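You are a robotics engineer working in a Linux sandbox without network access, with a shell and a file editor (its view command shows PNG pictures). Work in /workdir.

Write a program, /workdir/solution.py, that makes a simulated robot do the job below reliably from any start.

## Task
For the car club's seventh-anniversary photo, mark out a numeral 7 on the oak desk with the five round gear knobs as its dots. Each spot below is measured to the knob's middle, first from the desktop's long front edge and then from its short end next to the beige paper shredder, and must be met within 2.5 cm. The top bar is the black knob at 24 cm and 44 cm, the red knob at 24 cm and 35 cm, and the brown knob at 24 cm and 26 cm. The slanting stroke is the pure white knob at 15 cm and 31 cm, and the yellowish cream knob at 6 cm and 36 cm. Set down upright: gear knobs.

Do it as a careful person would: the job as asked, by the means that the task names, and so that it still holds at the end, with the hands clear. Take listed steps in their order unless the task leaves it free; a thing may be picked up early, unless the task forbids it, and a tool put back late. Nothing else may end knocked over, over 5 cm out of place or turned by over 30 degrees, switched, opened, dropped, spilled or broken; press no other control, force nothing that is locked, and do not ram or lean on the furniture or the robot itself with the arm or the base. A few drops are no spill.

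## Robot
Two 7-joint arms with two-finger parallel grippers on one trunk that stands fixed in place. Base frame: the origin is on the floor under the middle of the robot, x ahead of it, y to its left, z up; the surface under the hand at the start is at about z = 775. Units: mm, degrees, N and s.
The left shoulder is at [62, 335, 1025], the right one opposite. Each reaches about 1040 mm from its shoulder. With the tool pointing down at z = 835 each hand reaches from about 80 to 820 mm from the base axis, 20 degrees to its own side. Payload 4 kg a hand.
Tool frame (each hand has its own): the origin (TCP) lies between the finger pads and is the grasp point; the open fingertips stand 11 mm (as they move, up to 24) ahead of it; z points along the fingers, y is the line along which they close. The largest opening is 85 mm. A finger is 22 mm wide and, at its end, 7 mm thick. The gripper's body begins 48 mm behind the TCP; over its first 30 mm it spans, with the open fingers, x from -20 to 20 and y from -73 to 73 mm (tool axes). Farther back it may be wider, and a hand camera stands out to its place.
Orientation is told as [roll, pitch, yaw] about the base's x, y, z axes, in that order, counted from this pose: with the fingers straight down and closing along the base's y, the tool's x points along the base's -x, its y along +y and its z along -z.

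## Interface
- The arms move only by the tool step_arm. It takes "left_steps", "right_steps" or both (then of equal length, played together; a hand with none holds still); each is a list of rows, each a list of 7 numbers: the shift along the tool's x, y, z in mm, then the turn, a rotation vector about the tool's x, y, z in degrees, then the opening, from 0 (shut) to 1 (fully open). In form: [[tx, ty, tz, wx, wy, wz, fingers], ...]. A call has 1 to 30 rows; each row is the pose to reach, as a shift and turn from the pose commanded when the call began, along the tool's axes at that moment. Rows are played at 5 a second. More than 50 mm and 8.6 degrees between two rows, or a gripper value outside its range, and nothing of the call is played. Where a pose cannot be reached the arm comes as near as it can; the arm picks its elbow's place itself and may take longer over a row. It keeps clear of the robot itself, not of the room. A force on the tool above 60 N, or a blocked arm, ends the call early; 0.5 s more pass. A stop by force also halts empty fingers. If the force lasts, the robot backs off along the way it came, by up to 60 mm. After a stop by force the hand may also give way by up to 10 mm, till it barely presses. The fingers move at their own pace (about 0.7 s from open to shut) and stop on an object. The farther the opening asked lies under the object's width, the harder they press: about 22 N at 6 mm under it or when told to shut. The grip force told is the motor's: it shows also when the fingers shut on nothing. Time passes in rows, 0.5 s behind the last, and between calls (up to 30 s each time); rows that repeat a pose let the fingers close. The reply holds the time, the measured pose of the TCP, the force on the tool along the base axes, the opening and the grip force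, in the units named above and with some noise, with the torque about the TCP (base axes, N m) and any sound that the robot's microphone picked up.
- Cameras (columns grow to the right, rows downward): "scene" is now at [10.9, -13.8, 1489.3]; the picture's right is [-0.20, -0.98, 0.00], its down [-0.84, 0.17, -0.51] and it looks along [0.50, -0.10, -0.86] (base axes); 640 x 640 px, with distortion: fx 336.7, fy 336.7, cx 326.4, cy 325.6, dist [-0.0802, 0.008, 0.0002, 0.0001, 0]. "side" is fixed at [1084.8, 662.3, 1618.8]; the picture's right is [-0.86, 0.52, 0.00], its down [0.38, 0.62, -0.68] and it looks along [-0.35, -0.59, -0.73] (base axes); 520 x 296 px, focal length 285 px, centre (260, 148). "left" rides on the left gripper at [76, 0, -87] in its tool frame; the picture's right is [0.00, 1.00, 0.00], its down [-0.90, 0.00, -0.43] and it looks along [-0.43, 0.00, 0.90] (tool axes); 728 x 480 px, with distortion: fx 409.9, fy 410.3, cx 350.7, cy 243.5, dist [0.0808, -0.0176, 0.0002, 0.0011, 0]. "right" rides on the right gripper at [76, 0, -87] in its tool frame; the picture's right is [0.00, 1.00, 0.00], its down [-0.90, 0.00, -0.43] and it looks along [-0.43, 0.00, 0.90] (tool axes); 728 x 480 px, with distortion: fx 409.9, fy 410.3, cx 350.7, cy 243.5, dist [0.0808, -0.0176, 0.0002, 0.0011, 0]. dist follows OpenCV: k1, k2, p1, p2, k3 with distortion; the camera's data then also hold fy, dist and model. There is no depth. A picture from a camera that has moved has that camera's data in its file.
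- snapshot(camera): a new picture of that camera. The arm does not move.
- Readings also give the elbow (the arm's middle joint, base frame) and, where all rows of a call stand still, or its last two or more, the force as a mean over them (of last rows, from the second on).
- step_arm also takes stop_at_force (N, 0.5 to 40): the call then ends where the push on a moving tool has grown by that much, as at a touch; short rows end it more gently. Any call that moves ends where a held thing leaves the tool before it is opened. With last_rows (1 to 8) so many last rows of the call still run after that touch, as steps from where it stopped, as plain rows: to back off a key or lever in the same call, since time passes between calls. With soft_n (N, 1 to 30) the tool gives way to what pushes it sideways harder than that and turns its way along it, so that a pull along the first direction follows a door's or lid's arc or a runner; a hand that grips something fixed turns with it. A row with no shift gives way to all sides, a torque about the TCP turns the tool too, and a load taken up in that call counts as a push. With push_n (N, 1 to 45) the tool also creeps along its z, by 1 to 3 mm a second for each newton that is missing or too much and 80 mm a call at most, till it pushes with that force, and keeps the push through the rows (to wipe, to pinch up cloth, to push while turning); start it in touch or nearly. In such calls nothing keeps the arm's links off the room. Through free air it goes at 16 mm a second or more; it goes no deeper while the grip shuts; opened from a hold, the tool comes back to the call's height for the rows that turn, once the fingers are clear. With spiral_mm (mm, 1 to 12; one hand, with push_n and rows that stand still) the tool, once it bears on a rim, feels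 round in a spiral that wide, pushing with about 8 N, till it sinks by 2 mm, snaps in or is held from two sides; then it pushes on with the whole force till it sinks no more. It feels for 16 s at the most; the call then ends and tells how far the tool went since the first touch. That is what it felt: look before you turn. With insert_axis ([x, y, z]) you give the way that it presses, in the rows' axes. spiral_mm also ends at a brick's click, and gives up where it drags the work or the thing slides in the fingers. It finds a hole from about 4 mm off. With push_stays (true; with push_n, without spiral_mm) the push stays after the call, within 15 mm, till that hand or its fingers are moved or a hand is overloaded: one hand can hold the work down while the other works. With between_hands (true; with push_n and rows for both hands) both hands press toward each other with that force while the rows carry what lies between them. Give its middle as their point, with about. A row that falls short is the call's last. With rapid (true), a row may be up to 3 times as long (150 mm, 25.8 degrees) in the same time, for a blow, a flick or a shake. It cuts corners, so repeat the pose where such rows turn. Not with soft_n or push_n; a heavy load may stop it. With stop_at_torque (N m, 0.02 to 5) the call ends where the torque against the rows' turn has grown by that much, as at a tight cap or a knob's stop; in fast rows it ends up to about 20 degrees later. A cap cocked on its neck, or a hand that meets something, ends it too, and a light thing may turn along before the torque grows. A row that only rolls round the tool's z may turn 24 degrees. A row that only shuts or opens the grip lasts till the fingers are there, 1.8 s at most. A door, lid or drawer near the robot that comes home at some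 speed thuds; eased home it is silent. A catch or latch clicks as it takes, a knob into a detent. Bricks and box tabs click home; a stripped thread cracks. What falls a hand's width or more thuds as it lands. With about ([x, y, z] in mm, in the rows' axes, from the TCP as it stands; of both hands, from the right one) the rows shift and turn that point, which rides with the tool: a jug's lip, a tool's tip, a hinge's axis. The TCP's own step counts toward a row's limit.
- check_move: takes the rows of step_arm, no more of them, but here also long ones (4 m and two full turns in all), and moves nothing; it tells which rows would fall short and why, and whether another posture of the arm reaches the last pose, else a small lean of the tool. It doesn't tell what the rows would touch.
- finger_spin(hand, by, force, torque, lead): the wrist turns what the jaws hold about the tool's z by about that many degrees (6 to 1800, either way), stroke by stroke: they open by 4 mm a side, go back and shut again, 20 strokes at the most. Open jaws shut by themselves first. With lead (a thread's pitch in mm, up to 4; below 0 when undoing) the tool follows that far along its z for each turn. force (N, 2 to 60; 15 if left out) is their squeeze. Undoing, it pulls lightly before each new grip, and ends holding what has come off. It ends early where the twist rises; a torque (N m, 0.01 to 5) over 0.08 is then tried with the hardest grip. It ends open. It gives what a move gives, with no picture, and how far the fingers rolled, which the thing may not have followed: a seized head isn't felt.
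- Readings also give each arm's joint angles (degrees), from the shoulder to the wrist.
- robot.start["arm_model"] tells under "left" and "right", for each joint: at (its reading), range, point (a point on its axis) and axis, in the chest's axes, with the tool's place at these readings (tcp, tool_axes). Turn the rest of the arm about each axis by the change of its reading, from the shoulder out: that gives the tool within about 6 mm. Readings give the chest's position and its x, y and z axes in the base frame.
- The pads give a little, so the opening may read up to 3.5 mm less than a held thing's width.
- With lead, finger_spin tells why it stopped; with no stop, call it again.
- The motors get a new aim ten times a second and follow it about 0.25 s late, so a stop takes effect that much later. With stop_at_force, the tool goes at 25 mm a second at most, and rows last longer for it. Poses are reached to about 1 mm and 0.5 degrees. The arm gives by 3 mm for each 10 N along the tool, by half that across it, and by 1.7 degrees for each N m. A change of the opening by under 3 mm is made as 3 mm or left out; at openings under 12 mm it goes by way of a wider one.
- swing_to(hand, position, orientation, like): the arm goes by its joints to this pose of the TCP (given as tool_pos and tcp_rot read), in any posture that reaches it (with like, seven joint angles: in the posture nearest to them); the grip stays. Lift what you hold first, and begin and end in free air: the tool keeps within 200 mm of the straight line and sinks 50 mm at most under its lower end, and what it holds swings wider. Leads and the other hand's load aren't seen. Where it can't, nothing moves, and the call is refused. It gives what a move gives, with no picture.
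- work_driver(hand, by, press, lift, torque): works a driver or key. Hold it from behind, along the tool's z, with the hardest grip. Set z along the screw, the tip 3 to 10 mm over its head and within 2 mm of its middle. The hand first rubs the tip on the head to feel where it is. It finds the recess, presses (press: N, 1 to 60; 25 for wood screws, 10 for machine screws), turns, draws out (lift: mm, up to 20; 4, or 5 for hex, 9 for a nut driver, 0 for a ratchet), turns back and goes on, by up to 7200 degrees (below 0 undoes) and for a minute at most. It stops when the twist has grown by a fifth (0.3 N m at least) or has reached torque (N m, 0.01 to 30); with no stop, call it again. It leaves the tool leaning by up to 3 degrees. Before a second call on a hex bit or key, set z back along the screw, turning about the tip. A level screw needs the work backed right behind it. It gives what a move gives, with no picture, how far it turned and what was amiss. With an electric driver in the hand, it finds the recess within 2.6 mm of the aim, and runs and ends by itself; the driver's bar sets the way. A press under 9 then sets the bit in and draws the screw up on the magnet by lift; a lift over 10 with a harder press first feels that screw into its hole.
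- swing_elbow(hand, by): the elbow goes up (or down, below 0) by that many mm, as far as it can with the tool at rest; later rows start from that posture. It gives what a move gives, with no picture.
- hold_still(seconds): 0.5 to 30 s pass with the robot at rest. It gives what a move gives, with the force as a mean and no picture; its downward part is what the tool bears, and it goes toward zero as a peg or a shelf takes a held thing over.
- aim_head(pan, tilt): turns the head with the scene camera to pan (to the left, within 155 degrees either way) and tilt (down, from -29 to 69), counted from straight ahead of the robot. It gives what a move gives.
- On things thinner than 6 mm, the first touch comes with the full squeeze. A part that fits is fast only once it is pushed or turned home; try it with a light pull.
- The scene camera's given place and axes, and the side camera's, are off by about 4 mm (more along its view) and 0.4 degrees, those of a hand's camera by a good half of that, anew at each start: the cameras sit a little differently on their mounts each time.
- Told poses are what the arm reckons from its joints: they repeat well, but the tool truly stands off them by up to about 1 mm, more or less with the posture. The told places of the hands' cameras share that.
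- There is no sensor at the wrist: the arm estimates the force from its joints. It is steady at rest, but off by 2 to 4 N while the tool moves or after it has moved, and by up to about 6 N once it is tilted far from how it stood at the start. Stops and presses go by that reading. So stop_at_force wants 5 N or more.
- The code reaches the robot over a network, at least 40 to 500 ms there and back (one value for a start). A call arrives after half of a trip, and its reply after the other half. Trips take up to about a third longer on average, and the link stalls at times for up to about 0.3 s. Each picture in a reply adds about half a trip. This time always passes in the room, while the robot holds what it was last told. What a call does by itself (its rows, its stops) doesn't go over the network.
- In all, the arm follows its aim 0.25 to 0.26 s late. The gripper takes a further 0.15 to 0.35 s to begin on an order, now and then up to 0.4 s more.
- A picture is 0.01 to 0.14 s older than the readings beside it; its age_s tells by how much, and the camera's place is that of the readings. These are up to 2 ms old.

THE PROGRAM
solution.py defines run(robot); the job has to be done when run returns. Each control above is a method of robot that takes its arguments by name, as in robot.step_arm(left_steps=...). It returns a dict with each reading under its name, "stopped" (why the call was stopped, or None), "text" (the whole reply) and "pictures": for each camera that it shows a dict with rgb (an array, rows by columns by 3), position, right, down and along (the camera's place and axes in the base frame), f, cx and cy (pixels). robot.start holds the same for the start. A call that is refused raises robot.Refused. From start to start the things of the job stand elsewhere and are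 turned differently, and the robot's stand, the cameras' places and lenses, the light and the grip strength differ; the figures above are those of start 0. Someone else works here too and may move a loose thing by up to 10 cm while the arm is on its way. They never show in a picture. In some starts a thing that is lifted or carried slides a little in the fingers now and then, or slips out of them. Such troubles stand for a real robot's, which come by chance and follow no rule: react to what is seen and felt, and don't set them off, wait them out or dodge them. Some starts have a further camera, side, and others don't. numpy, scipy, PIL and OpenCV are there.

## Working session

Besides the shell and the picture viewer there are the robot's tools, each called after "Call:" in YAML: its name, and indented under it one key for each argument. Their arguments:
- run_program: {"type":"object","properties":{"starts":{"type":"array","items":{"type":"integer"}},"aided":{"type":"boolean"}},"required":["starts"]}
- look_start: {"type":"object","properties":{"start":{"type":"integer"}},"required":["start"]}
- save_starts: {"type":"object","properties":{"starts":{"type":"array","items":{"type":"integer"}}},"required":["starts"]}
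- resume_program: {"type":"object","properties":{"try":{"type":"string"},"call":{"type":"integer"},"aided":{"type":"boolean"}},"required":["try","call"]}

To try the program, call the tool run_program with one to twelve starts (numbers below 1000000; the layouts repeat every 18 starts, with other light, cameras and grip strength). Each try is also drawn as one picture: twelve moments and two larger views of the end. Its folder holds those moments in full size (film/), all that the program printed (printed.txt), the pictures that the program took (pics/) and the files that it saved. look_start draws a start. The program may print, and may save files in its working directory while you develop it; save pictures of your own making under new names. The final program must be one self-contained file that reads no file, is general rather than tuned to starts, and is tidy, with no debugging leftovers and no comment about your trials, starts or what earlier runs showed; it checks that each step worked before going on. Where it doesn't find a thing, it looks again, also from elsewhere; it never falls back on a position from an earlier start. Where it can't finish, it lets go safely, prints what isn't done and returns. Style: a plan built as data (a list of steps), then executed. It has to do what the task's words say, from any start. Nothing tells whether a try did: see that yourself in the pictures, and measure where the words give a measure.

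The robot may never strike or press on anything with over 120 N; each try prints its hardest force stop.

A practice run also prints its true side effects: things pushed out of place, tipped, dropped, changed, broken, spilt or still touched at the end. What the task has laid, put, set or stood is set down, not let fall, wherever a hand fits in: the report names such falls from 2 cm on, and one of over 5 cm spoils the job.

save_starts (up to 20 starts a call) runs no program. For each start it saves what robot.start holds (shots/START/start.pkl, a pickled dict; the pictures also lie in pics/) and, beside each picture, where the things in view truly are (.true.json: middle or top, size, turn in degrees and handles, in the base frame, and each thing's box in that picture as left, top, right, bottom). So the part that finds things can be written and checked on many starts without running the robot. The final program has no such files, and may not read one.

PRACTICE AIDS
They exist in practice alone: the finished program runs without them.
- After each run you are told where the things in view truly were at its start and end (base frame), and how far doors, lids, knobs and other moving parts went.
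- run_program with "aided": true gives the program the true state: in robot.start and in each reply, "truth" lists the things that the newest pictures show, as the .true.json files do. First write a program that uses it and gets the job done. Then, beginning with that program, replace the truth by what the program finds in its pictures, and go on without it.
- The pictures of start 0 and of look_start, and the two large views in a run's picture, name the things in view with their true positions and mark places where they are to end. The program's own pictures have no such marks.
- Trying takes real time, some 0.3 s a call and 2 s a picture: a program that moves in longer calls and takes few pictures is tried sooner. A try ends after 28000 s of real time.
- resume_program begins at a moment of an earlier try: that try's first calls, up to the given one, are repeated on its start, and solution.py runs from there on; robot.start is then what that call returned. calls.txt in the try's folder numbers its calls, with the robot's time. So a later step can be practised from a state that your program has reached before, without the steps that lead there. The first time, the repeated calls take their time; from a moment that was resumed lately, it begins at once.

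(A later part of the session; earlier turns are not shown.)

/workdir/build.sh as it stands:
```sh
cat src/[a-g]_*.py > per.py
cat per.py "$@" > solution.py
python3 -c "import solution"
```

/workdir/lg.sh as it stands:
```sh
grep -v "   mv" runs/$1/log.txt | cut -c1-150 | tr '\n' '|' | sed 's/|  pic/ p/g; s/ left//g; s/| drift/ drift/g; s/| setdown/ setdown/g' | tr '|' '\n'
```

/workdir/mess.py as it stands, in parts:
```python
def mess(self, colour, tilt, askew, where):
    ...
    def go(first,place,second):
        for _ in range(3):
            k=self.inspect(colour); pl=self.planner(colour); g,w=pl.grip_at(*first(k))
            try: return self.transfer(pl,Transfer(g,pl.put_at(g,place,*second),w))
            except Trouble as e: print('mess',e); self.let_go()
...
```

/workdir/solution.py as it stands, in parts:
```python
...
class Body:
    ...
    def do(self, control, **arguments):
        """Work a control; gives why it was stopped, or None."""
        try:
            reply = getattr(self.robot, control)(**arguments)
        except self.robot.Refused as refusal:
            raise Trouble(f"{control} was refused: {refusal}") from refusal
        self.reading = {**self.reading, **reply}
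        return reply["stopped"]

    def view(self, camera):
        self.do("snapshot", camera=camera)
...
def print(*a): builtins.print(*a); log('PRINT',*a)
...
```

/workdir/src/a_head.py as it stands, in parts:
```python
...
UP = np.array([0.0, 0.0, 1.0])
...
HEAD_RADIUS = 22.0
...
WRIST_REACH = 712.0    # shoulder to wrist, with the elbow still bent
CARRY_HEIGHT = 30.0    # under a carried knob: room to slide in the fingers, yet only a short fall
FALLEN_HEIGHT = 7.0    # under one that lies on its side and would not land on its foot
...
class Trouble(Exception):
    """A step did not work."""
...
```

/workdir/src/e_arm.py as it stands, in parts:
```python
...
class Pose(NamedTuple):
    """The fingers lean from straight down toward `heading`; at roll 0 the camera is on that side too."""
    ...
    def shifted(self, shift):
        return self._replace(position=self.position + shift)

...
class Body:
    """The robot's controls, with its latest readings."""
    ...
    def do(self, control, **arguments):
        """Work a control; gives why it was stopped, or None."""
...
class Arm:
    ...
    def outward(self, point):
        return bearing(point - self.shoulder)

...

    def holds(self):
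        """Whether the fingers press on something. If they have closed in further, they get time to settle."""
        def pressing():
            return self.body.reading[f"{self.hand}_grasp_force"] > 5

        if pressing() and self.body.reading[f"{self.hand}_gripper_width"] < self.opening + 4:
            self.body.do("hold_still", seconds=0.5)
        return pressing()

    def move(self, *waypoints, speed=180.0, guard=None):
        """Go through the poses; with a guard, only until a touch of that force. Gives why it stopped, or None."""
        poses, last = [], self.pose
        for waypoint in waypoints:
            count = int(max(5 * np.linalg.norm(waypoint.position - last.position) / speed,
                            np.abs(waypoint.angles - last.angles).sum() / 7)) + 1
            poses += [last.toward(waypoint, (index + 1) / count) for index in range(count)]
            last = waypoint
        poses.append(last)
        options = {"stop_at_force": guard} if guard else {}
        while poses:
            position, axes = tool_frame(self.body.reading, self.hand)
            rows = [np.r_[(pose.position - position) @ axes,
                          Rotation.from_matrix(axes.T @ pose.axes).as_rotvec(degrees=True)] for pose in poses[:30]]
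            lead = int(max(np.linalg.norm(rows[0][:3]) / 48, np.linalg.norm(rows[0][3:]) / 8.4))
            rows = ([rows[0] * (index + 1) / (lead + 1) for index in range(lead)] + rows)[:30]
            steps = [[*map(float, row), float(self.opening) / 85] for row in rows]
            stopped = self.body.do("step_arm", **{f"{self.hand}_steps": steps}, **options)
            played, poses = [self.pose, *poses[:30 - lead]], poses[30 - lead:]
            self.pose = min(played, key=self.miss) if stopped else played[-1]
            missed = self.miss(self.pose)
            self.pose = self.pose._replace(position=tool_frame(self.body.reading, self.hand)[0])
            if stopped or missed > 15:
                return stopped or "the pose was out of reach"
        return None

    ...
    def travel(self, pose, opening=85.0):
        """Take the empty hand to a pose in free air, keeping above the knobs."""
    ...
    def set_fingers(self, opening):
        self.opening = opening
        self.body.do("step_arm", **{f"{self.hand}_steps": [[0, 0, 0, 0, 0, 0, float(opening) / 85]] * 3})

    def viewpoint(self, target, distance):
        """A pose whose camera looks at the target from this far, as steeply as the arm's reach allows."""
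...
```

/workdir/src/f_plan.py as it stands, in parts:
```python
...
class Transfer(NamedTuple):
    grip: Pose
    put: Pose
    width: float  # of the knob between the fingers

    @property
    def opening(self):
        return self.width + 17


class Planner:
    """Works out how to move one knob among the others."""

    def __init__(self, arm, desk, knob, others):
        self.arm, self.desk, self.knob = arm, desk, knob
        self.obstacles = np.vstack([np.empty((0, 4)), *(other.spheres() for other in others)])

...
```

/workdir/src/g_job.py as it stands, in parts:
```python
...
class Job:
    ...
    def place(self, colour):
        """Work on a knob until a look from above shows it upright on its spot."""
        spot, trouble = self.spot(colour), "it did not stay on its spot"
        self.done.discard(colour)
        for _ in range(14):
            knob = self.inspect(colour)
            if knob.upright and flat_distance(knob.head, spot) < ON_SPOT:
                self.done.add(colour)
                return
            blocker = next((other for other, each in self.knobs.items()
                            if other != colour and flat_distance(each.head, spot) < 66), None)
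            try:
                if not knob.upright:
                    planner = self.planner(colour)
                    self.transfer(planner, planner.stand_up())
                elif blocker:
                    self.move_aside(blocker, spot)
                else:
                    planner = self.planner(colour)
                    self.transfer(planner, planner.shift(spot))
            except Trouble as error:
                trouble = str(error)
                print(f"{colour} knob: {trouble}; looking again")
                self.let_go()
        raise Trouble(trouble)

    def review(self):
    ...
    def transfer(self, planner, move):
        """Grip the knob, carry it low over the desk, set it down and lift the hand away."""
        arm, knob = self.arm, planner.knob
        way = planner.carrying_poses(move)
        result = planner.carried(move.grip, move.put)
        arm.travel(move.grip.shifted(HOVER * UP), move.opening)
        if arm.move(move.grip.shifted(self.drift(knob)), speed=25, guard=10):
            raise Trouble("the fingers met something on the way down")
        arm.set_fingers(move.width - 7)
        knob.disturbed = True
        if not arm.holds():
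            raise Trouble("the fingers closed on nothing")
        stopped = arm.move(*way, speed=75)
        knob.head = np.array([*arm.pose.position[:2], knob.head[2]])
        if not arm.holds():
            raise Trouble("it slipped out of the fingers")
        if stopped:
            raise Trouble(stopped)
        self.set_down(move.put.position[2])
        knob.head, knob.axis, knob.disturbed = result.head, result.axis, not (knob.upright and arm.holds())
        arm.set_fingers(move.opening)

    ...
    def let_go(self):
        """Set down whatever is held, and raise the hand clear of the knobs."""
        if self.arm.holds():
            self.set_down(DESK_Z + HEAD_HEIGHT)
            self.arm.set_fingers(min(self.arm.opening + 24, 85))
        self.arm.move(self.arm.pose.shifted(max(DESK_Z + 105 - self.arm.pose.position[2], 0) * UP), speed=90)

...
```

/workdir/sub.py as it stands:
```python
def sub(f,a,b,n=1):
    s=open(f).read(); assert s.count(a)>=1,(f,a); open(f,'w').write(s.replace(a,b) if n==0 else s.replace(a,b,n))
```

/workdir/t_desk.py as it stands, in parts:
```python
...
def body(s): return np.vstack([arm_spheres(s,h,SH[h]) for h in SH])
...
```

Call:
run_program:
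  starts: [5,7,12]
  aided: true

```text
start 5: the program ran to its end; ended at 819 s after 431 calls; force stops 0; side effects: gear knob tipped; picture: runs/011_start5/film.png
truly, at the start (base frame, mm): gear knob middle [704.0, 38.0, 799.0], turned 166.0 degrees; oak desk top [665.0, 43.0, 775.0], turned -135.0 degrees; gear knob middle [615.0, 82.0, 799.0], turned -76.0 degrees; gear knob middle [791.0, 105.0, 799.0], turned -96.0 degrees; gear knob middle [707.0, 184.0, 799.0], turned -45.0 degrees; gear knob middle [347.0, -236.0, 799.0], turned 118.0 degrees; label printer print key middle [589.0, -405.0, 877.0], slid to -0.0 (shut 0.0, open 3.0); CD case middle [665.0, -444.0, 1207.0], turned -135.0 degrees; CD case middle [681.0, -428.0, 1207.0], turned -135.0 degrees; CD case middle [688.0, -420.0, 1207.0], turned -135.0 degrees; CD case middle [642.0, -468.0, 1207.0], turned -135.0 degrees; CD case middle [651.0, -461.0, 1207.0], turned -135.0 degrees; CD case middle [633.0, -474.0, 1207.0], turned -135.0 degrees; CD case middle [675.0, -438.0, 1207.0], turned -135.0 degrees; CD case middle [660.0, -455.0, 1207.0], turned -135.0 degrees; CD case middle [626.0, -483.0, 1207.0], turned -135.0 degrees
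truly, at the end (base frame, mm): gear knob middle [418.0, -70.0, 761.0], turned -45.0 degrees; oak desk top [665.0, 43.0, 775.0], turned -135.0 degrees; gear knob middle [598.0, -173.0, 799.0], turned 92.0 degrees; gear knob middle [535.0, -239.0, 799.0], turned 70.0 degrees; gear knob middle [505.0, -135.0, 799.0], turned -78.0 degrees; gear knob middle [476.0, -37.0, 799.0], turned 148.0 degrees; CD case middle [579.0, -529.0, 1207.0], turned -135.0 degrees; CD case middle [590.0, -524.0, 1207.0], turned -135.0 degrees; CD case middle [596.0, -515.0, 1207.0], turned -135.0 degrees; CD case middle [603.0, -506.0, 1207.0], turned -135.0 degrees; CD case middle [614.0, -501.0, 1207.0], turned -135.0 degrees; CD case middle [618.0, -491.0, 1207.0], turned -135.0 degrees; CD case middle [626.0, -483.0, 1207.0], turned -135.0 degrees; CD case middle [633.0, -474.0, 1207.0], turned -135.0 degrees; CD case middle [642.0, -468.0, 1207.0], turned -135.0 degrees; CD case middle [651.0, -461.0, 1207.0], turned -135.0 degrees
truly, parts that move: label printer print key slides from 0 (shut) to 3 (open) mm: -0 at the start, -0 to -0 on the way, -0 at the end; laptop lid turns from 0 (shut) to 100 (open) degrees: -0 at the start, -0 to -0 on the way, -0 at the end; keyboard pad3 key slides from 0 (shut) to 3 (open) mm: -0 at the start, -0 to -0 on the way, -0 at the end; keyboard pad2 key slides from 0 (shut) to 3 (open) mm: -0 at the start, -0 to -0 on the way, -0 at the end; top desk drawer slides from 0 (shut) to 450 (open) mm: 0 at the start, 0 to 0 on the way, 0 at the end; computer power key slides from 0 (shut) to 3 (open) mm: -0 at the start, -0 to -0 on the way, -0 at the end; keyboard enter key slides from 0 (shut) to 3 (open) mm: -0 at the start, -0 to -0 on the way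, -0 at the end; keyboard tray slides from 0 (shut) to 200 (open) mm: 170 at the start, 170 to 170 on the way, 170 at the end
mess1 black failed: the black knob is not to be seen on the desk
place black failed: the black knob is not to be seen on the desk
cream knob: it slipped out of the fingers; looking again
place black failed: the black knob is not to be seen on the desk
place black failed: the black knob is not to be seen on the desk
place black failed: the black knob is not to be seen on the desk
Not done: these knobs are not standing on their spots: black

start 7: the program ran to its end; ended at 668 s after 364 calls; force stops 0; side effects: none; picture: runs/011_start7/film.png
truly, at the start (base frame, mm): gear knob middle [728.0, 11.0, 799.0], turned -64.0 degrees; oak desk top [700.0, 7.0, 775.0], turned -135.0 degrees; gear knob middle [684.0, 77.0, 799.0], turned -161.0 degrees; gear knob middle [834.0, 85.0, 799.0], turned -45.0 degrees; gear knob middle [749.0, 118.0, 799.0], turned -105.0 degrees; gear knob middle [326.0, -299.0, 799.0], turned 143.0 degrees; label printer print key middle [625.0, -440.0, 877.0], slid to -0.0 (shut 0.0, open 3.0); label printer lid middle [733.0, -478.0, 893.0], turned to -0.0 degrees (shut 0.0, open 80.0); label printer middle [702.0, -447.0, 825.0], turned -135.0 degrees; CD case middle [716.0, -464.0, 1207.0], turned -135.0 degrees; CD case middle [723.0, -456.0, 1207.0], turned -135.0 degrees; CD case middle [701.0, -480.0, 1207.0], turned -135.0 degrees; CD case middle [739.0, -440.0, 1207.0], turned -135.0 degrees; CD case middle [732.0, -448.0, 1207.0], turned -135.0 degrees; CD case middle [747.0, -432.0, 1207.0], turned -135.0 degrees; CD case middle [710.0, -474.0, 1207.0], turned -135.0 degrees
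truly, at the end (base frame, mm): gear knob middle [698.0, -144.0, 799.0], turned 79.0 degrees; oak desk top [700.0, 7.0, 775.0], turned -135.0 degrees; gear knob middle [634.0, -205.0, 799.0], turned -178.0 degrees; gear knob middle [572.0, -272.0, 799.0], turned 142.0 degrees; gear knob middle [543.0, -169.0, 799.0], turned 17.0 degrees; gear knob middle [512.0, -70.0, 799.0], turned 168.0 degrees; CD case middle [614.0, -564.0, 1207.0], turned -135.0 degrees; CD case middle [625.0, -559.0, 1207.0], turned -135.0 degrees; CD case middle [632.0, -550.0, 1207.0], turned -135.0 degrees; CD case middle [638.0, -541.0, 1207.0], turned -135.0 degrees; CD case middle [649.0, -537.0, 1207.0], turned -135.0 degrees; CD case middle [654.0, -526.0, 1207.0], turned -135.0 degrees; CD case middle [661.0, -518.0, 1207.0], turned -135.0 degrees; CD case middle [669.0, -510.0, 1207.0], turned -135.0 degrees; CD case middle [677.0, -503.0, 1207.0], turned -135.0 degrees; label printer print key middle [625.0, -440.0, 877.0], slid to -0.0 (shut 0.0, open 3.0)
truly, parts that move: label printer print key slides from 0 (shut) to 3 (open) mm: -0 at the start, -0 to -0 on the way, -0 at the end; label printer lid turns from 0 (shut) to 80 (open) degrees: -0 at the start, -0 to -0 on the way, -0 at the end; laptop lid turns from 0 (shut) to 100 (open) degrees: -0 at the start, -0 to -0 on the way, -0 at the end; computer power key slides from 0 (shut) to 3 (open) mm: -0 at the start, -0 to -0 on the way, -0 at the end; keyboard tray slides from 0 (shut) to 200 (open) mm: 170 at the start, 170 to 170 on the way, 170 at the end; top desk drawer slides from 0 (shut) to 450 (open) mm: 0 at the start, 0 to 0 on the way, 0 at the end; middle desk drawer slides from 0 (shut) to 450 (open) mm: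 0 at the start, 0 to 0 on the way, 0 at the end; keyboard enter key slides from 0 (shut) to 3 (open) mm: -0 at the start, -0 to -0 on the way, -0 at the end
mess1 red failed: it slipped out of the fingers
black knob: it is no longer where it was seen; looking again
white knob: it slipped out of the fingers; looking again
Done: all five knobs stand on their spots.

start 12: the program ran to its end; ended at 905 s after 451 calls; force stops 0; side effects: gear knob tipped; gear knob was dropped, not set down; picture: runs/011_start12/film.png
truly, at the start (base frame, mm): gear knob middle [793.0, 72.0, 799.0], turned 87.0 degrees; oak desk top [771.0, 78.0, 775.0], turned -135.0 degrees; gear knob middle [758.0, 154.0, 799.0], turned 176.0 degrees; gear knob middle [882.0, 123.0, 799.0], turned 169.0 degrees; gear knob middle [813.0, 220.0, 799.0], turned -45.0 degrees; gear knob middle [426.0, -225.0, 799.0], turned 113.0 degrees; CD case middle [709.0, -471.0, 1207.0], turned -135.0 degrees; CD case middle [724.0, -455.0, 1207.0], turned -135.0 degrees; CD case middle [732.0, -447.0, 1207.0], turned -135.0 degrees; CD case middle [739.0, -439.0, 1207.0], turned -135.0 degrees; CD case middle [685.0, -494.0, 1207.0], turned -135.0 degrees; CD case middle [702.0, -480.0, 1207.0], turned -135.0 degrees; CD case middle [748.0, -432.0, 1207.0], turned -135.0 degrees; CD case middle [720.0, -466.0, 1207.0], turned -135.0 degrees; CD case middle [696.0, -489.0, 1207.0], turned -135.0 degrees; CD case middle [757.0, -425.0, 1207.0], turned -135.0 degrees
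truly, at the end (base frame, mm): gear knob middle [770.0, -72.0, 799.0], turned -111.0 degrees; oak desk top [771.0, 78.0, 775.0], turned -135.0 degrees; gear knob middle [704.0, -133.0, 799.0], turned -28.0 degrees; gear knob middle [827.0, 18.0, 766.0], turned 56.0 degrees; gear knob middle [615.0, -99.0, 799.0], turned -74.0 degrees; gear knob middle [584.0, 1.0, 799.0], turned 137.0 degrees; CD case middle [685.0, -494.0, 1207.0], turned -135.0 degrees; CD case middle [696.0, -489.0, 1207.0], turned -135.0 degrees; CD case middle [702.0, -480.0, 1207.0], turned -135.0 degrees; CD case middle [709.0, -471.0, 1207.0], turned -135.0 degrees
truly, parts that move: label printer print key slides from 0 (shut) to 3 (open) mm: -0 at the start, -0 to -0 on the way, -0 at the end; laptop lid turns from 0 (shut) to 100 (open) degrees: -0 at the start, -0 to -0 on the way, -0 at the end; keyboard pad6 key slides from 0 (shut) to 3 (open) mm: -0 at the start, -0 to -0 on the way, -0 at the end; keyboard pad3 key slides from 0 (shut) to 3 (open) mm: -0 at the start, -0 to -0 on the way, -0 at the end; keyboard pad5 key slides from 0 (shut) to 3 (open) mm: -0 at the start, -0 to -0 on the way, -0 at the end; keyboard pad2 key slides from 0 (shut) to 3 (open) mm: -0 at the start, -0 to -0 on the way, -0 at the end; keyboard pad4 key slides from 0 (shut) to 3 (open) mm: -0 at the start, -0 to -0 on the way, -0 at the end; keyboard pad1 key slides from 0 (shut) to 3 (open) mm: -0 at the start, -0 to -0 on the way, -0 at the end
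mess it slipped out of the fingers
mess the fingers closed on nothing
mess the fingers closed on nothing
mess the fingers closed on nothing
brown knob: the fingers closed on nothing; looking again
place brown failed: the brown knob is not to be seen on the desk
place brown failed: the brown knob is not to be seen on the desk
place brown failed: the brown knob is not to be seen on the desk
place brown failed: the brown knob is not to be seen on the desk
Not done: these knobs are not standing on their spots: brown
```

```bash
cd /workdir && sh lg.sh 011_start5 | sed 's/ w 44 z.*809.0//; s/drift.*tilt [0-9]*//' | cut -c1-130 | head -9; grep -B7 -A3 -m2 "setdown" runs/011_start5/log.txt | tail -11 | cut -c1-140; echo; sh lg.sh 011_start12 | sed -n '/MESS brown/,/place brown failed/p' | sed 's/ w 44 z.*809.0//; s/drift.*tilt [0-9]*//' | cut -c1-130; grep -B3 "closed on nothing" runs/011_start12/log.txt | cut -c1-130
```

```text
  pic 0 scene p 1 p 2
DESK [ 178.9 -247.5  775. ] 44.8 p 3 scene p 4 p 5 p 6
MESS black 100 0 (250, 400) p 7
INSPECT black [166. 570.] tilt 0 foot -155 err [-3.5, -1.6, 0.0] tilt 0
TRANSFER [165. 570.] [-25.  15.   0.] -> [129. 300.] [-48.  15.   0.] p 8  setdown 0.4 18.7 p 9
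INSPECT black [134. 297.] tilt 0 foot -132 err [-3.1, -2.6, 0.0] tilt 0
TRANSFER [134. 297.] [-48.   0.   0.] -> [127. 300.] [-48.  62.   0.] 801.0 p 10  setdown 13.6 0.2 p 11 p 12 p 13 scene p 14 p 15 
PRINT mess1 black failed: the black knob is not to be seen on the desk
MESS brown 68 85 (200, 590) p 27
   mv t 68.4 [484.1, -133.5, 860.8] F [-0.2, 0.0, 1.0] w 61.2 0.0 J [44, 53, -8, 58, 7, 69, -4] 
  pic 10 left
 drift [-1.5  3.   0. ] err [-4.6, 0.4, 0.0] tilt 0
   mv t 71.7 [482.2, -130.6, 808.7] F [-0.8, -0.1, 0.8] w 61.2 0.1 J [44, 56, -8, 61, 7, 63, -3] 
   mv t 73.5 [482.3, -130.6, 809.1] F [-0.7, -0.1, 0.8] w 43.2 18.4 J [44, 56, -8, 61, 7, 63, -3] 
   mv t 78.6 [481.4, -125.9, 830.9] F [-1.1, -0.9, -1.9] w 43.2 18.7 J [53, 51, 8, 126, 4, -59, -7] 
   mv t 80.2 [480.8, -126.2, 814.3] F [-0.5, -0.8, -0.6] w 36.4 0.2 J [53, 54, 8, 125, 2, -61, -7] ['stopped in row 6 (left hand): the held 
 setdown 13.6 0.2
   mv t 82.0 [480.8, -126.2, 814.3] F [-0.6, -0.8, -0.9] w 61.2 0.0 J [53, 54, 8, 125, 2, -61, -7] 
   mv t 83.6 [481.0, -126.4, 879.9] F [-2.1, -0.1, 0.4] w 61.2 0.0 J [52, 43, 8, 126, 4, -51, -7] 
   mv t 86.0 [462.6, -105.5, 893.0] F [-1.1, -0.2, -0.6] w 85.3 0.1 J [42, 33, -7, 98, 9, 24, -7] 

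MESS brown 68 85 (200, 590) p 22 p 23 p 24
INSPECT brown [183. 659.] tilt 0 foot -166 err [-2.0, 4.0, 0.0] tilt 0
TRANSFER [182. 658.] [-14.  30.   0.] -> [129. 300.] [-39.  30.   0.] p 25  setdown 1.4 19.5 p 26
INSPECT brown [133. 300.] tilt 0 foot -141 err [-2.3, 1.7, 0.0] tilt 0
TRANSFER [133. 300.] [-39.   0.   0.] -> [127. 300.] [-39.  62.   0.] 801.0 p 27  setdown -2.9 22.0 p 28 p 29 p 30
INSPECT brown [130. 301.] tilt 68 foot -3 err [0.0, 2.2, 0.6] tilt 68
TRANSFER [130. 301.] [-42.   0.   0.] -> [130. 300.] [-39.   0. -85.] w 44 z 808.0 808.0 p 31  setdown 0.1 22.1 p 32 p 33 p 34
INSPECT brown [128. 303.] tilt 68 foot 87 err [-1.0, 2.7, 0.6] tilt 68
TRANSFER [125. 310.] [-39.  35.   0.] -> [195. 596.] [-19.  35.   0.] w 50 z 804.0 804.0 p 35  setdown 4.8 18.6
MESS red 68 -130 (150, 200) p 36
INSPECT red [ 75. 592.] tilt 0 foot -166 err [-1.4, 2.1, 0.0] tilt 0
TRANSFER [ 74. 592.] [-14.  15.   0.] -> [129. 300.] [-39.  15.   0.] p 37  setdown 0.5 19.9 p 38
INSPECT red [131. 301.] tilt 0 foot -141 err [-0.3, 2.2, 0.0] tilt 0
TRANSFER [131. 301.] [-39.   0.   0.] -> [127. 300.] [-39.  62.   0.] 801.0 p 39  setdown -1.7 19.4 p 40 p 41 p 42
INSPECT red [129. 300.] tilt 68 foot 1 err [-0.2, 1.6, 0.6] tilt 68
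TRANSFER [129. 300.] [-38.   0.   0.] -> [130. 300.] [-39.   0. 130.] w 44 z 808.0 808.0 p 43  setdown 0.8 22.6 p 44 p 45 p 46
INSPECT red [128. 301.] tilt 68 foot -129 err [-0.5, 2.4, 0.6] tilt 68
TRANSFER [127. 296.] [-39.  35.   0.] -> [148. 195.] [-47.  35.   0.] w 49 z 804.0 804.0 p 47 
PRINT mess the fingers closed on nothing p 48 p 49 p 50
INSPECT red [126. 298.] tilt 68 foot -139 err [0.1, 2.2, 0.6] tilt 68
TRANSFER [125. 294.] [-39.  35.   0.] -> [148. 197.] [-47.  35.   0.] w 48 z 804.0 804.0 p 51 
PRINT mess the fingers closed on nothing p 52 p 53 p 54
INSPECT red [125. 296.] tilt 68 foot -141 err [0.2, 2.2, 0.6] tilt 68
TRANSFER [123. 293.] [-39.  35.   0.] -> [148. 197.] [-47.  35.   0.] w 48 z 804.0 804.0 p 55 
PRINT mess the fingers closed on nothing
=========== REAL p 56 scene p 57 p 58 p 59 p 60 p 61 p 62
INSPECT black [251. 403.] tilt 102 foot -8 err [-0.1, 2.6, 0.6] tilt 103
TRANSFER [249. 403.] [-42.  30.   0.] -> [ 89. 399.] [30. 30.  0.] w 44 z 805.0 805.0 p 63  setdown 7.9 17.7 p 64 p 65 p 66
INSPECT black [ 90. 412.] tilt 102 foot 69 err [-2.7, 3.0, 0.6] tilt 103
TRANSFER [ 90. 412.] [-29.   0. 111.] -> [ 84. 410.] [-29.  34.   0.] w 44 z 808.0 807.0 p 67  setdown -0.1 22.0 p 68 p 69 p 70
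INSPECT black [ 89. 413.] tilt 68 foot -175 err [-2.7, 3.2, 0.6] tilt 68
TRANSFER [ 89. 413.] [-29.   0.  -5.] -> [ 79. 410.] [-29.  68.   0.] w 44 z 808.0 810.0 p 71  setdown -0.6 22.6 p 72 p 73 p 74
INSPECT black [ 88. 415.] tilt 0 foot -152 err [-1.4, 3.1, 0.0] tilt 0
TRANSFER [ 87. 414.] [-28.  25.   0.] -> [239. 440.] [-30.  25.   0.] p 75  setdown 1.8 19.6 p 76
INSPECT black [241. 439.] tilt 0 foot -150 err [-3.5, 2.2, 0.0] tilt 0 p 77 p 78 p 79
INSPECT red [122. 291.] tilt 68 foot -145 err [0.1, 1.6, 0.6] tilt 68
TRANSFER [122. 291.] [-39.   0. -35.] -> [112. 290.] [-39.  68.   0.] w 44 z 808.0 810.0 p 80  setdown -0.1 19.9 p 81 p 82 p 83
INSPECT red [123. 291.] tilt 0 foot -141 err [-0.9, 1.9, 0.0] tilt 0
TRANSFER [122. 291.] [-39.  25.   0.] -> [239. 350.] [-36.  25.   0.] p 84  setdown 0.3 19.3 p 85
INSPECT red [240. 351.] tilt 0 foot -144 err [-0.4, 2.0, 0.0] tilt 0 p 86 p 87 p 88
INSPECT brown [196. 589.] tilt 68 foot 93 err [-1.4, 2.0, 0.6] tilt 68
TRANSFER [195. 592.] [-69.  45.   0.] -> [ 87. 442.] [-26.  45.   0.] w 47 z 803.0 803.0 p 89 
PRINT brown knob: the fingers closed on nothing; looking again p 90 p 91 p 92 scene p 93 p 94 p 95 p 96 p 97 p 98 p 99 p 100 p 101
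PRINT place brown failed: the brown knob is not to be seen on the desk p 105
 drift [0.  0.5 0. ] err [-0.5, 2.9, 0.6] tilt 68
   mv t 368.1 [584.1, -89.1, 803.6] F [0.5, -1.7, 2.0] w 66.0 0.1 J [38, 47, 0, 97, 6, 2, -6] 
   mv t 370.3 [584.4, -89.9, 804.2] F [-0.3, -1.0, 2.1] w 41.9 0.0 J [38, 47, 0, 97, 6, 1, -5] ['stopped in row 3 (left hand): the
PRINT mess the fingers closed on nothing
--
 drift [0.5 0.5 0. ] err [0.6, 2.7, 0.6] tilt 68
   mv t 385.6 [581.8, -89.7, 804.2] F [1.1, -0.1, 2.7] w 65.1 0.0 J [38, 47, -1, 97, 8, 1, -8] 
   mv t 387.3 [582.0, -89.7, 804.7] F [1.4, -0.4, 2.8] w 41.9 1.8 J [38, 47, -1, 97, 8, 1, -8] 
PRINT mess the fingers closed on nothing
--
 drift [0.5 0.  0. ] err [0.7, 2.2, 0.6] tilt 68
   mv t 402.6 [579.9, -90.6, 803.5] F [0.4, -1.9, 1.3] w 65.1 0.1 J [38, 47, -1, 97, 11, 1, -10] 
   mv t 404.4 [580.0, -90.6, 803.8] F [0.6, -1.9, 1.7] w 41.2 0.7 J [38, 47, -1, 97, 11, 1, -10] 
PRINT mess the fingers closed on nothing
--
 drift [ 2.5 -1.   0. ] err [1.1, 1.0, 0.6] tilt 68
   mv t 619.9 [845.2, 69.9, 802.3] F [1.2, -0.9, 1.1] w 63.9 0.1 J [-2, 80, -31, 31, -14, 54, 76] 
   mv t 621.8 [845.0, 69.9, 802.1] F [-0.5, -0.8, -0.2] w 41.5 2.9 J [-2, 80, -31, 30, -14, 55, 76] 
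PRINT brown knob: the fingers closed on nothing; looking again
```

```bash
cd /workdir && python3 - <<'E'
from sub import sub
s=open('src/e_arm.py').read()
a=s.index('    def holds(self)'); b=s.index('    def move(')
s=s[:a]+'''    @property
    def squeeze(self):
        return self.body.reading[f"{self.hand}_grasp_force"]

    def holds(self):
        """Whether the fingers press on something. If they have closed in further, they get time to settle."""
        if self.squeeze > 1 and self.body.reading[f"{self.hand}_gripper_width"] < self.opening + 5:
            self.body.do("hold_still", seconds=0.5)
        return self.squeeze > 1

'''+s[b:]
open('src/e_arm.py','w').write(s)
sub('src/g_job.py','''        arm.set_fingers(move.width - 7)
        knob.disturbed = True
        if not arm.holds():
            raise Trouble("the fingers closed on nothing")
''','''        knob.disturbed = True
        arm.set_fingers(GRIP_OPENING)
        if arm.squeeze < 8:
            arm.set_fingers(move.opening)
            raise Trouble("the fingers got no firm hold")
''')
sub('src/g_job.py','self.arm.set_fingers(min(self.arm.opening + 24, 85))','self.arm.set_fingers(2 * HEAD_RADIUS + FINGER_ROOM)')
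sub('src/a_head.py','CARRY_HEIGHT = 30.0','GRIP_OPENING = 35.0    # asked of the fingers for a firm hold\nFINGER_ROOM = 17.0     # the open fingers are this much wider than the knob\nCARRY_HEIGHT = 30.0')
sub('src/f_plan.py','width + 17','width + FINGER_ROOM',0)
sub('mess.py','''            try: return self.transfer''','''            global CARRY_HEIGHT
            CARRY_HEIGHT=7
            try: return self.transfer''')
sub('mess.py','''self.let_go()
''','''self.let_go()
            finally: CARRY_HEIGHT=30
''')
E
grep -n -E " (9[0-9]\.[0-9]) " runs/011_start5/calls.txt | head -3
sh build.sh; cat >> solution.py <<'E'
def run(robot):
    b=Body(robot); a=Arm(b,'left')
    def T():
        b.do('snapshot',camera='left'); return min([t for t in b.reading['truth'] if t['name']=='gear knob'],key=lambda t:-t['tilt'])
    b.do('hold_still',seconds=20)
    a.travel(a.viewpoint(np.array([430,-80,790.]),250)); t=T(); print(t)
    p=np.array([*t['centre'][:2],775+24+3.]); g=Pose(p,a.outward(p),0.,0.)
    a.travel(g.shifted(40*UP),40); print(a.move(g,speed=20,guard=8)); a.set_fingers(12); print(b.reading['left_gripper_width'],a.squeeze)
    for i in range(1,9):
        s=a.move(g.shifted(i*6*UP),speed=15,guard=15); t=T(); print(s and s[:60],b.reading['left_tool_pos'],b.reading['left_wrist_force'],b.reading['left_gripper_width'],t['centre'],t['tilt'])
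        if s or b.reading['left_wrist_force'][2]<-20: break
E
```

```text
43:43 92.9 s step_arm
44:44 93.0 s snapshot
45:45 98.2 s step_arm
```

Call:
resume_program:
  try: "011_start5"
  call: 45
  aided: true

```text
start 5: the program crashed; ended at 121 s after 2 calls; force stops 0; side effects: gear knob tipped; picture: runs/012_start5/film.png
truly, at the start (base frame, mm): gear knob middle [704.0, 38.0, 799.0], turned 166.0 degrees; oak desk top [665.0, 43.0, 775.0], turned -135.0 degrees; gear knob middle [615.0, 82.0, 799.0], turned -76.0 degrees; gear knob middle [791.0, 105.0, 799.0], turned -96.0 degrees; gear knob middle [707.0, 184.0, 799.0], turned -45.0 degrees; gear knob middle [347.0, -236.0, 799.0], turned 118.0 degrees; label printer print key middle [589.0, -405.0, 877.0], slid to -0.0 (shut 0.0, open 3.0); CD case middle [665.0, -444.0, 1207.0], turned -135.0 degrees; CD case middle [681.0, -428.0, 1207.0], turned -135.0 degrees; CD case middle [688.0, -420.0, 1207.0], turned -135.0 degrees; CD case middle [642.0, -468.0, 1207.0], turned -135.0 degrees; CD case middle [651.0, -461.0, 1207.0], turned -135.0 degrees; CD case middle [633.0, -474.0, 1207.0], turned -135.0 degrees; CD case middle [675.0, -438.0, 1207.0], turned -135.0 degrees; CD case middle [660.0, -455.0, 1207.0], turned -135.0 degrees; CD case middle [626.0, -483.0, 1207.0], turned -135.0 degrees
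truly, at the end (base frame, mm): gear knob middle [418.0, -70.0, 761.0], turned -45.0 degrees; oak desk top [665.0, 43.0, 775.0], turned -135.0 degrees; gear knob middle [615.0, 82.0, 799.0], turned -76.0 degrees; gear knob middle [791.0, 105.0, 799.0], turned -96.0 degrees; gear knob middle [707.0, 184.0, 799.0], turned -45.0 degrees; gear knob middle [347.0, -236.0, 799.0], turned 118.0 degrees; computer middle [1198.0, 145.0, 1000.0], turned -135.0 degrees; computer power key middle [1096.0, 142.0, 795.0], slid to -0.0 (shut 0.0, open 3.0); CD case middle [579.0, -529.0, 1207.0], turned -135.0 degrees; CD case middle [590.0, -524.0, 1207.0], turned -135.0 degrees; CD case middle [596.0, -515.0, 1207.0], turned -135.0 degrees; keyboard enter key middle [827.0, 398.0, 682.0], slid to -0.0 (shut 0.0, open 3.0); CD case middle [603.0, -506.0, 1207.0], turned -135.0 degrees; keyboard tray middle [875.0, 330.0, 655.0], slid to 170.0 (shut 0.0, open 200.0); keyboard middle [870.0, 446.0, 672.0], turned -135.0 degrees; CD case middle [614.0, -501.0, 1207.0], turned -135.0 degrees
truly, parts that move: label printer print key slides from 0 (shut) to 3 (open) mm: -0 at the start, -0 to -0 on the way, -0 at the end; laptop lid turns from 0 (shut) to 100 (open) degrees: -0 at the start, -0 to -0 on the way, -0 at the end; keyboard pad6 key slides from 0 (shut) to 3 (open) mm: -0 at the start, -0 to -0 on the way, -0 at the end; keyboard pad3 key slides from 0 (shut) to 3 (open) mm: -0 at the start, -0 to -0 on the way, -0 at the end; keyboard pad5 key slides from 0 (shut) to 3 (open) mm: -0 at the start, -0 to -0 on the way, -0 at the end; keyboard pad2 key slides from 0 (shut) to 3 (open) mm: -0 at the start, -0 to -0 on the way, -0 at the end; top desk drawer slides from 0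 (shut) to 450 (open) mm: 0 at the start, 0 to 0 on the way, 0 at the end; computer power key slides from 0 (shut) to 3 (open) mm: -0 at the start, -0 to -0 on the way, -0 at the end
Traceback (most recent call last):
  File "solution.py", line 1011, in run
    a.travel(a.viewpoint(np.array([430,-80,790.]),250)); t=T(); print(t)
    ~~~~~~~~^^^^^^^^^^^^^^^^^^^^^^^^^^^^^^^^^^^^^^^^^^^
  File "solution.py", line 530, in travel
    raise Trouble(f"the {self.hand} arm did not get there: {stopped}")
<run_path>.Trouble: the left arm did not get there: the pose was out of reach
```

```bash
cd /workdir && cat runs/012_start5/calls.txt | tail -4; grep -E "t (92.9|98.2)" runs/011_start5/log.txt; python3 - <<'E'
from sub import sub
sub('solution.py',"        self.reading = {**self.reading, **reply}\n","        self.reading = {**self.reading, **reply}\n        if control!='snapshot' and reply['t']<125: print(control,reply['t'],reply['left_tool_pos'],reply['left_tcp_rot'],reply['left_joint angles'],[x[:200] for x in reply['text'].split('\\n') if not x.startswith(('t:','left_','right_','chest','head','left joints','right joints'))],np.round(arguments.get('left_steps',[0])[-1]))\n")
sub('solution.py',"    b.do('hold_still',seconds=20)\n","    print(a.shoulder,a.pose); b.do('hold_still',seconds=20)\n")
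E
```

```text
44 93.0 s snapshot
45 98.2 s step_arm
46 118.8 s hold_still
47 120.5 s step_arm
   mv t 92.9 [430.0, 400.4, 1077.5] F [-0.6, -1.0, 0.9] w 85.3 0.1 J [2, 9, 16, 91, -2, 80, 4] 
   mv t 98.2 [982.5, 346.0, 983.3] F [-0.9, 0.4, 0.5] w 85.3 0.1 J [1, 61, 8, 39, -12, 29, 6] 
```

Call:
resume_program:
  try: "011_start5"
  call: 45
  aided: true

```text
start 5: the program crashed; ended at 120 s after 2 calls; force stops 0; side effects: gear knob tipped; picture: runs/013_start5/film.png
truly, at the start (base frame, mm): gear knob middle [704.0, 38.0, 799.0], turned 166.0 degrees; oak desk top [665.0, 43.0, 775.0], turned -135.0 degrees; gear knob middle [615.0, 82.0, 799.0], turned -76.0 degrees; gear knob middle [791.0, 105.0, 799.0], turned -96.0 degrees; gear knob middle [707.0, 184.0, 799.0], turned -45.0 degrees; gear knob middle [347.0, -236.0, 799.0], turned 118.0 degrees; label printer print key middle [589.0, -405.0, 877.0], slid to -0.0 (shut 0.0, open 3.0); CD case middle [665.0, -444.0, 1207.0], turned -135.0 degrees; CD case middle [681.0, -428.0, 1207.0], turned -135.0 degrees; CD case middle [688.0, -420.0, 1207.0], turned -135.0 degrees; CD case middle [642.0, -468.0, 1207.0], turned -135.0 degrees; CD case middle [651.0, -461.0, 1207.0], turned -135.0 degrees; CD case middle [633.0, -474.0, 1207.0], turned -135.0 degrees; CD case middle [675.0, -438.0, 1207.0], turned -135.0 degrees; CD case middle [660.0, -455.0, 1207.0], turned -135.0 degrees; CD case middle [626.0, -483.0, 1207.0], turned -135.0 degrees
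truly, at the end (base frame, mm): gear knob middle [418.0, -70.0, 761.0], turned -45.0 degrees; oak desk top [665.0, 43.0, 775.0], turned -135.0 degrees; gear knob middle [615.0, 82.0, 799.0], turned -76.0 degrees; gear knob middle [791.0, 105.0, 799.0], turned -96.0 degrees; gear knob middle [707.0, 184.0, 799.0], turned -45.0 degrees; gear knob middle [347.0, -236.0, 799.0], turned 118.0 degrees; computer middle [1198.0, 145.0, 1000.0], turned -135.0 degrees; computer power key middle [1096.0, 142.0, 795.0], slid to -0.0 (shut 0.0, open 3.0); CD case middle [579.0, -529.0, 1207.0], turned -135.0 degrees; CD case middle [590.0, -524.0, 1207.0], turned -135.0 degrees; CD case middle [596.0, -515.0, 1207.0], turned -135.0 degrees; keyboard enter key middle [827.0, 398.0, 682.0], slid to -0.0 (shut 0.0, open 3.0); keyboard tray middle [875.0, 330.0, 655.0], slid to 170.0 (shut 0.0, open 200.0); CD case middle [603.0, -506.0, 1207.0], turned -135.0 degrees; keyboard middle [870.0, 446.0, 672.0], turned -135.0 degrees; CD case middle [614.0, -501.0, 1207.0], turned -135.0 degrees
truly, parts that move: label printer print key slides from 0 (shut) to 3 (open) mm: -0 at the start, -0 to -0 on the way, -0 at the end; computer power key slides from 0 (shut) to 3 (open) mm: -0 at the start, -0 to -0 on the way, -0 at the end; keyboard enter key slides from 0 (shut) to 3 (open) mm: -0 at the start, -0 to -0 on the way, -0 at the end; keyboard tray slides from 0 (shut) to 200 (open) mm: 170 at the start, 170 to 170 on the way, 170 at the end
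[  60.6  335.3 1025. ] Pose(position=array([982.4, 346. , 983.7]), heading=0.6650437279041809, lean=0.0, roll=-0.1349562720958204)
hold_still 118.8 [982.4, 346.1, 984.0] [-0.2, 52.0, -179.2] [1.2, 61.1, 7.9, 38.7, -11.7, 28.6, 6.0] [] 0
step_arm 120.4 [974.9, 341.3, 982.6] [-0.3, 41.4, 179.8] [-0.5, 73.7, 21.8, 2.4, -22.4, 62.6, 1.6] ['left hand out of reach, approached as far as the arm can: row 2 (row 2: joint 4 at its end (1 is at the shoulder); short by 2.0 mm and 4.0 degrees)'] [-400.  394. -422.  -31.  -25.   39.    1.]
Traceback (most recent call last):
  File "solution.py", line 1012, in run
    a.travel(a.viewpoint(np.array([430,-80,790.]),250)); t=T(); print(t)
    ~~~~~~~~^^^^^^^^^^^^^^^^^^^^^^^^^^^^^^^^^^^^^^^^^^^
  File "solution.py", line 531, in travel
    raise Trouble(f"the {self.hand} arm did not get there: {stopped}")
<run_path>.Trouble: the left arm did not get there: the pose was out of reach
```

Call:
resume_program:
  try: "011_start5"
  call: 43
  aided: true

```text
start 5: the program ran to its end; ended at 126 s after 8 calls; force stops 0; side effects: gear knob tipped; gear knob is still touched; picture: runs/014_start5/film.png
truly, at the start (base frame, mm): gear knob middle [704.0, 38.0, 799.0], turned 166.0 degrees; oak desk top [665.0, 43.0, 775.0], turned -135.0 degrees; gear knob middle [615.0, 82.0, 799.0], turned -76.0 degrees; gear knob middle [791.0, 105.0, 799.0], turned -96.0 degrees; gear knob middle [707.0, 184.0, 799.0], turned -45.0 degrees; gear knob middle [347.0, -236.0, 799.0], turned 118.0 degrees; label printer print key middle [589.0, -405.0, 877.0], slid to -0.0 (shut 0.0, open 3.0); CD case middle [665.0, -444.0, 1207.0], turned -135.0 degrees; CD case middle [681.0, -428.0, 1207.0], turned -135.0 degrees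; CD case middle [688.0, -420.0, 1207.0], turned -135.0 degrees; CD case middle [642.0, -468.0, 1207.0], turned -135.0 degrees; CD case middle [651.0, -461.0, 1207.0], turned -135.0 degrees; CD case middle [633.0, -474.0, 1207.0], turned -135.0 degrees; CD case middle [675.0, -438.0, 1207.0], turned -135.0 degrees; CD case middle [660.0, -455.0, 1207.0], turned -135.0 degrees; CD case middle [626.0, -483.0, 1207.0], turned -135.0 degrees
truly, at the end (base frame, mm): gear knob middle [418.0, -70.0, 761.0], turned -45.0 degrees; oak desk top [665.0, 43.0, 775.0], turned -135.0 degrees; gear knob middle [615.0, 82.0, 799.0], turned -76.0 degrees; gear knob middle [791.0, 105.0, 799.0], turned -96.0 degrees; gear knob middle [707.0, 184.0, 799.0], turned -45.0 degrees; gear knob middle [347.0, -236.0, 799.0], turned 118.0 degrees; top desk drawer middle [551.0, -249.0, 619.0], slid to 0.0 (shut 0.0, open 450.0); CD case middle [579.0, -529.0, 1207.0], turned -135.0 degrees; CD case middle [590.0, -524.0, 1207.0], turned -135.0 degrees; CD case middle [596.0, -515.0, 1207.0], turned -135.0 degrees; CD case middle [603.0, -506.0, 1207.0], turned -135.0 degrees; CD case middle [614.0, -501.0, 1207.0], turned -135.0 degrees; CD case middle [618.0, -491.0, 1207.0], turned -135.0 degrees; mouse pad middle [625.0, 194.0, 666.0], turned -135.0 degrees; CD case middle [626.0, -483.0, 1207.0], turned -135.0 degrees; CD case middle [633.0, -474.0, 1207.0], turned -135.0 degrees
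truly, parts that move: label printer print key slides from 0 (shut) to 3 (open) mm: -0 at the start, -0 to -0 on the way, -0 at the end; laptop lid turns from 0 (shut) to 100 (open) degrees: -0 at the start, -0 to -0 on the way, -0 at the end; keyboard pad6 key slides from 0 (shut) to 3 (open) mm: -0 at the start, -0 to -0 on the way, -0 at the end; keyboard pad3 key slides from 0 (shut) to 3 (open) mm: -0 at the start, -0 to -0 on the way, -0 at the end; keyboard pad5 key slides from 0 (shut) to 3 (open) mm: -0 at the start, -0 to -0 on the way, -0 at the end; keyboard pad2 key slides from 0 (shut) to 3 (open) mm: -0 at the start, -0 to -0 on the way, -0 at the end; top desk drawer slides from 0 (shut) to 450 (open) mm: 0 at the start, 0 to 0 on the way, 0 at the end
[  60.6  335.3 1025. ] Pose(position=array([ 430.1,  400.6, 1077.6]), heading=10.022132585792537, lean=0.0, roll=-0.07786741420745802)
hold_still 113.5 [430.0, 400.5, 1077.7] [0.0, -0.1, -169.9] [2.3, 9.0, 15.9, 91.0, -2.5, 80.4, 3.8] [] 0
step_arm 117.3 [410.1, -57.8, 929.3] [0.0, 24.9, 131.8] [39.0, 22.2, -11.4, 109.1, 10.9, 24.5, -9.4] [] [-100.  448.  149.  -13.   23.   57.    1.]
{'name': 'gear knob', 'centre': [418.0, -70.0, 761.0], 'size': [44.0, 44.0, 48.0], 'yaw': -45.0, 'tilt': 176, 'foot_top_z': [734.0, 787.0]}
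step_arm 119.5 [417.8, -70.8, 842.2] [0.1, 0.0, 131.3] [41.5, 43.0, -11.4, 83.4, 9.4, 54.5, -6.7] [] [-24.   2.  85.  -0. -25.   0.   0.]
step_arm 122.6 [418.5, -70.0, 802.0] [0.1, 0.0, 131.4] [41.7, 46.3, -10.7, 85.4, 10.1, 49.2, -7.2] [] [-0. -1. 40.  0.  0. -0.  0.]
None
step_arm 124.4 [418.6, -68.7, 802.1] [-0.2, 0.1, 131.2] [41.9, 46.2, -10.6, 85.6, 10.4, 49.0, -7.2] [] [0. 0. 0. 0. 0. 0. 0.]
22.3 23.9
stopped in row 4 (left hand): the force on the tool changed  [417.9, -68.4, 805.2] [0.8, 3.4, 3.1] 22.0 [418.0, -70.0, 761.0] 177
```

```bash
cd /workdir && sh build.sh dev.py
```

```text
(no output)
```

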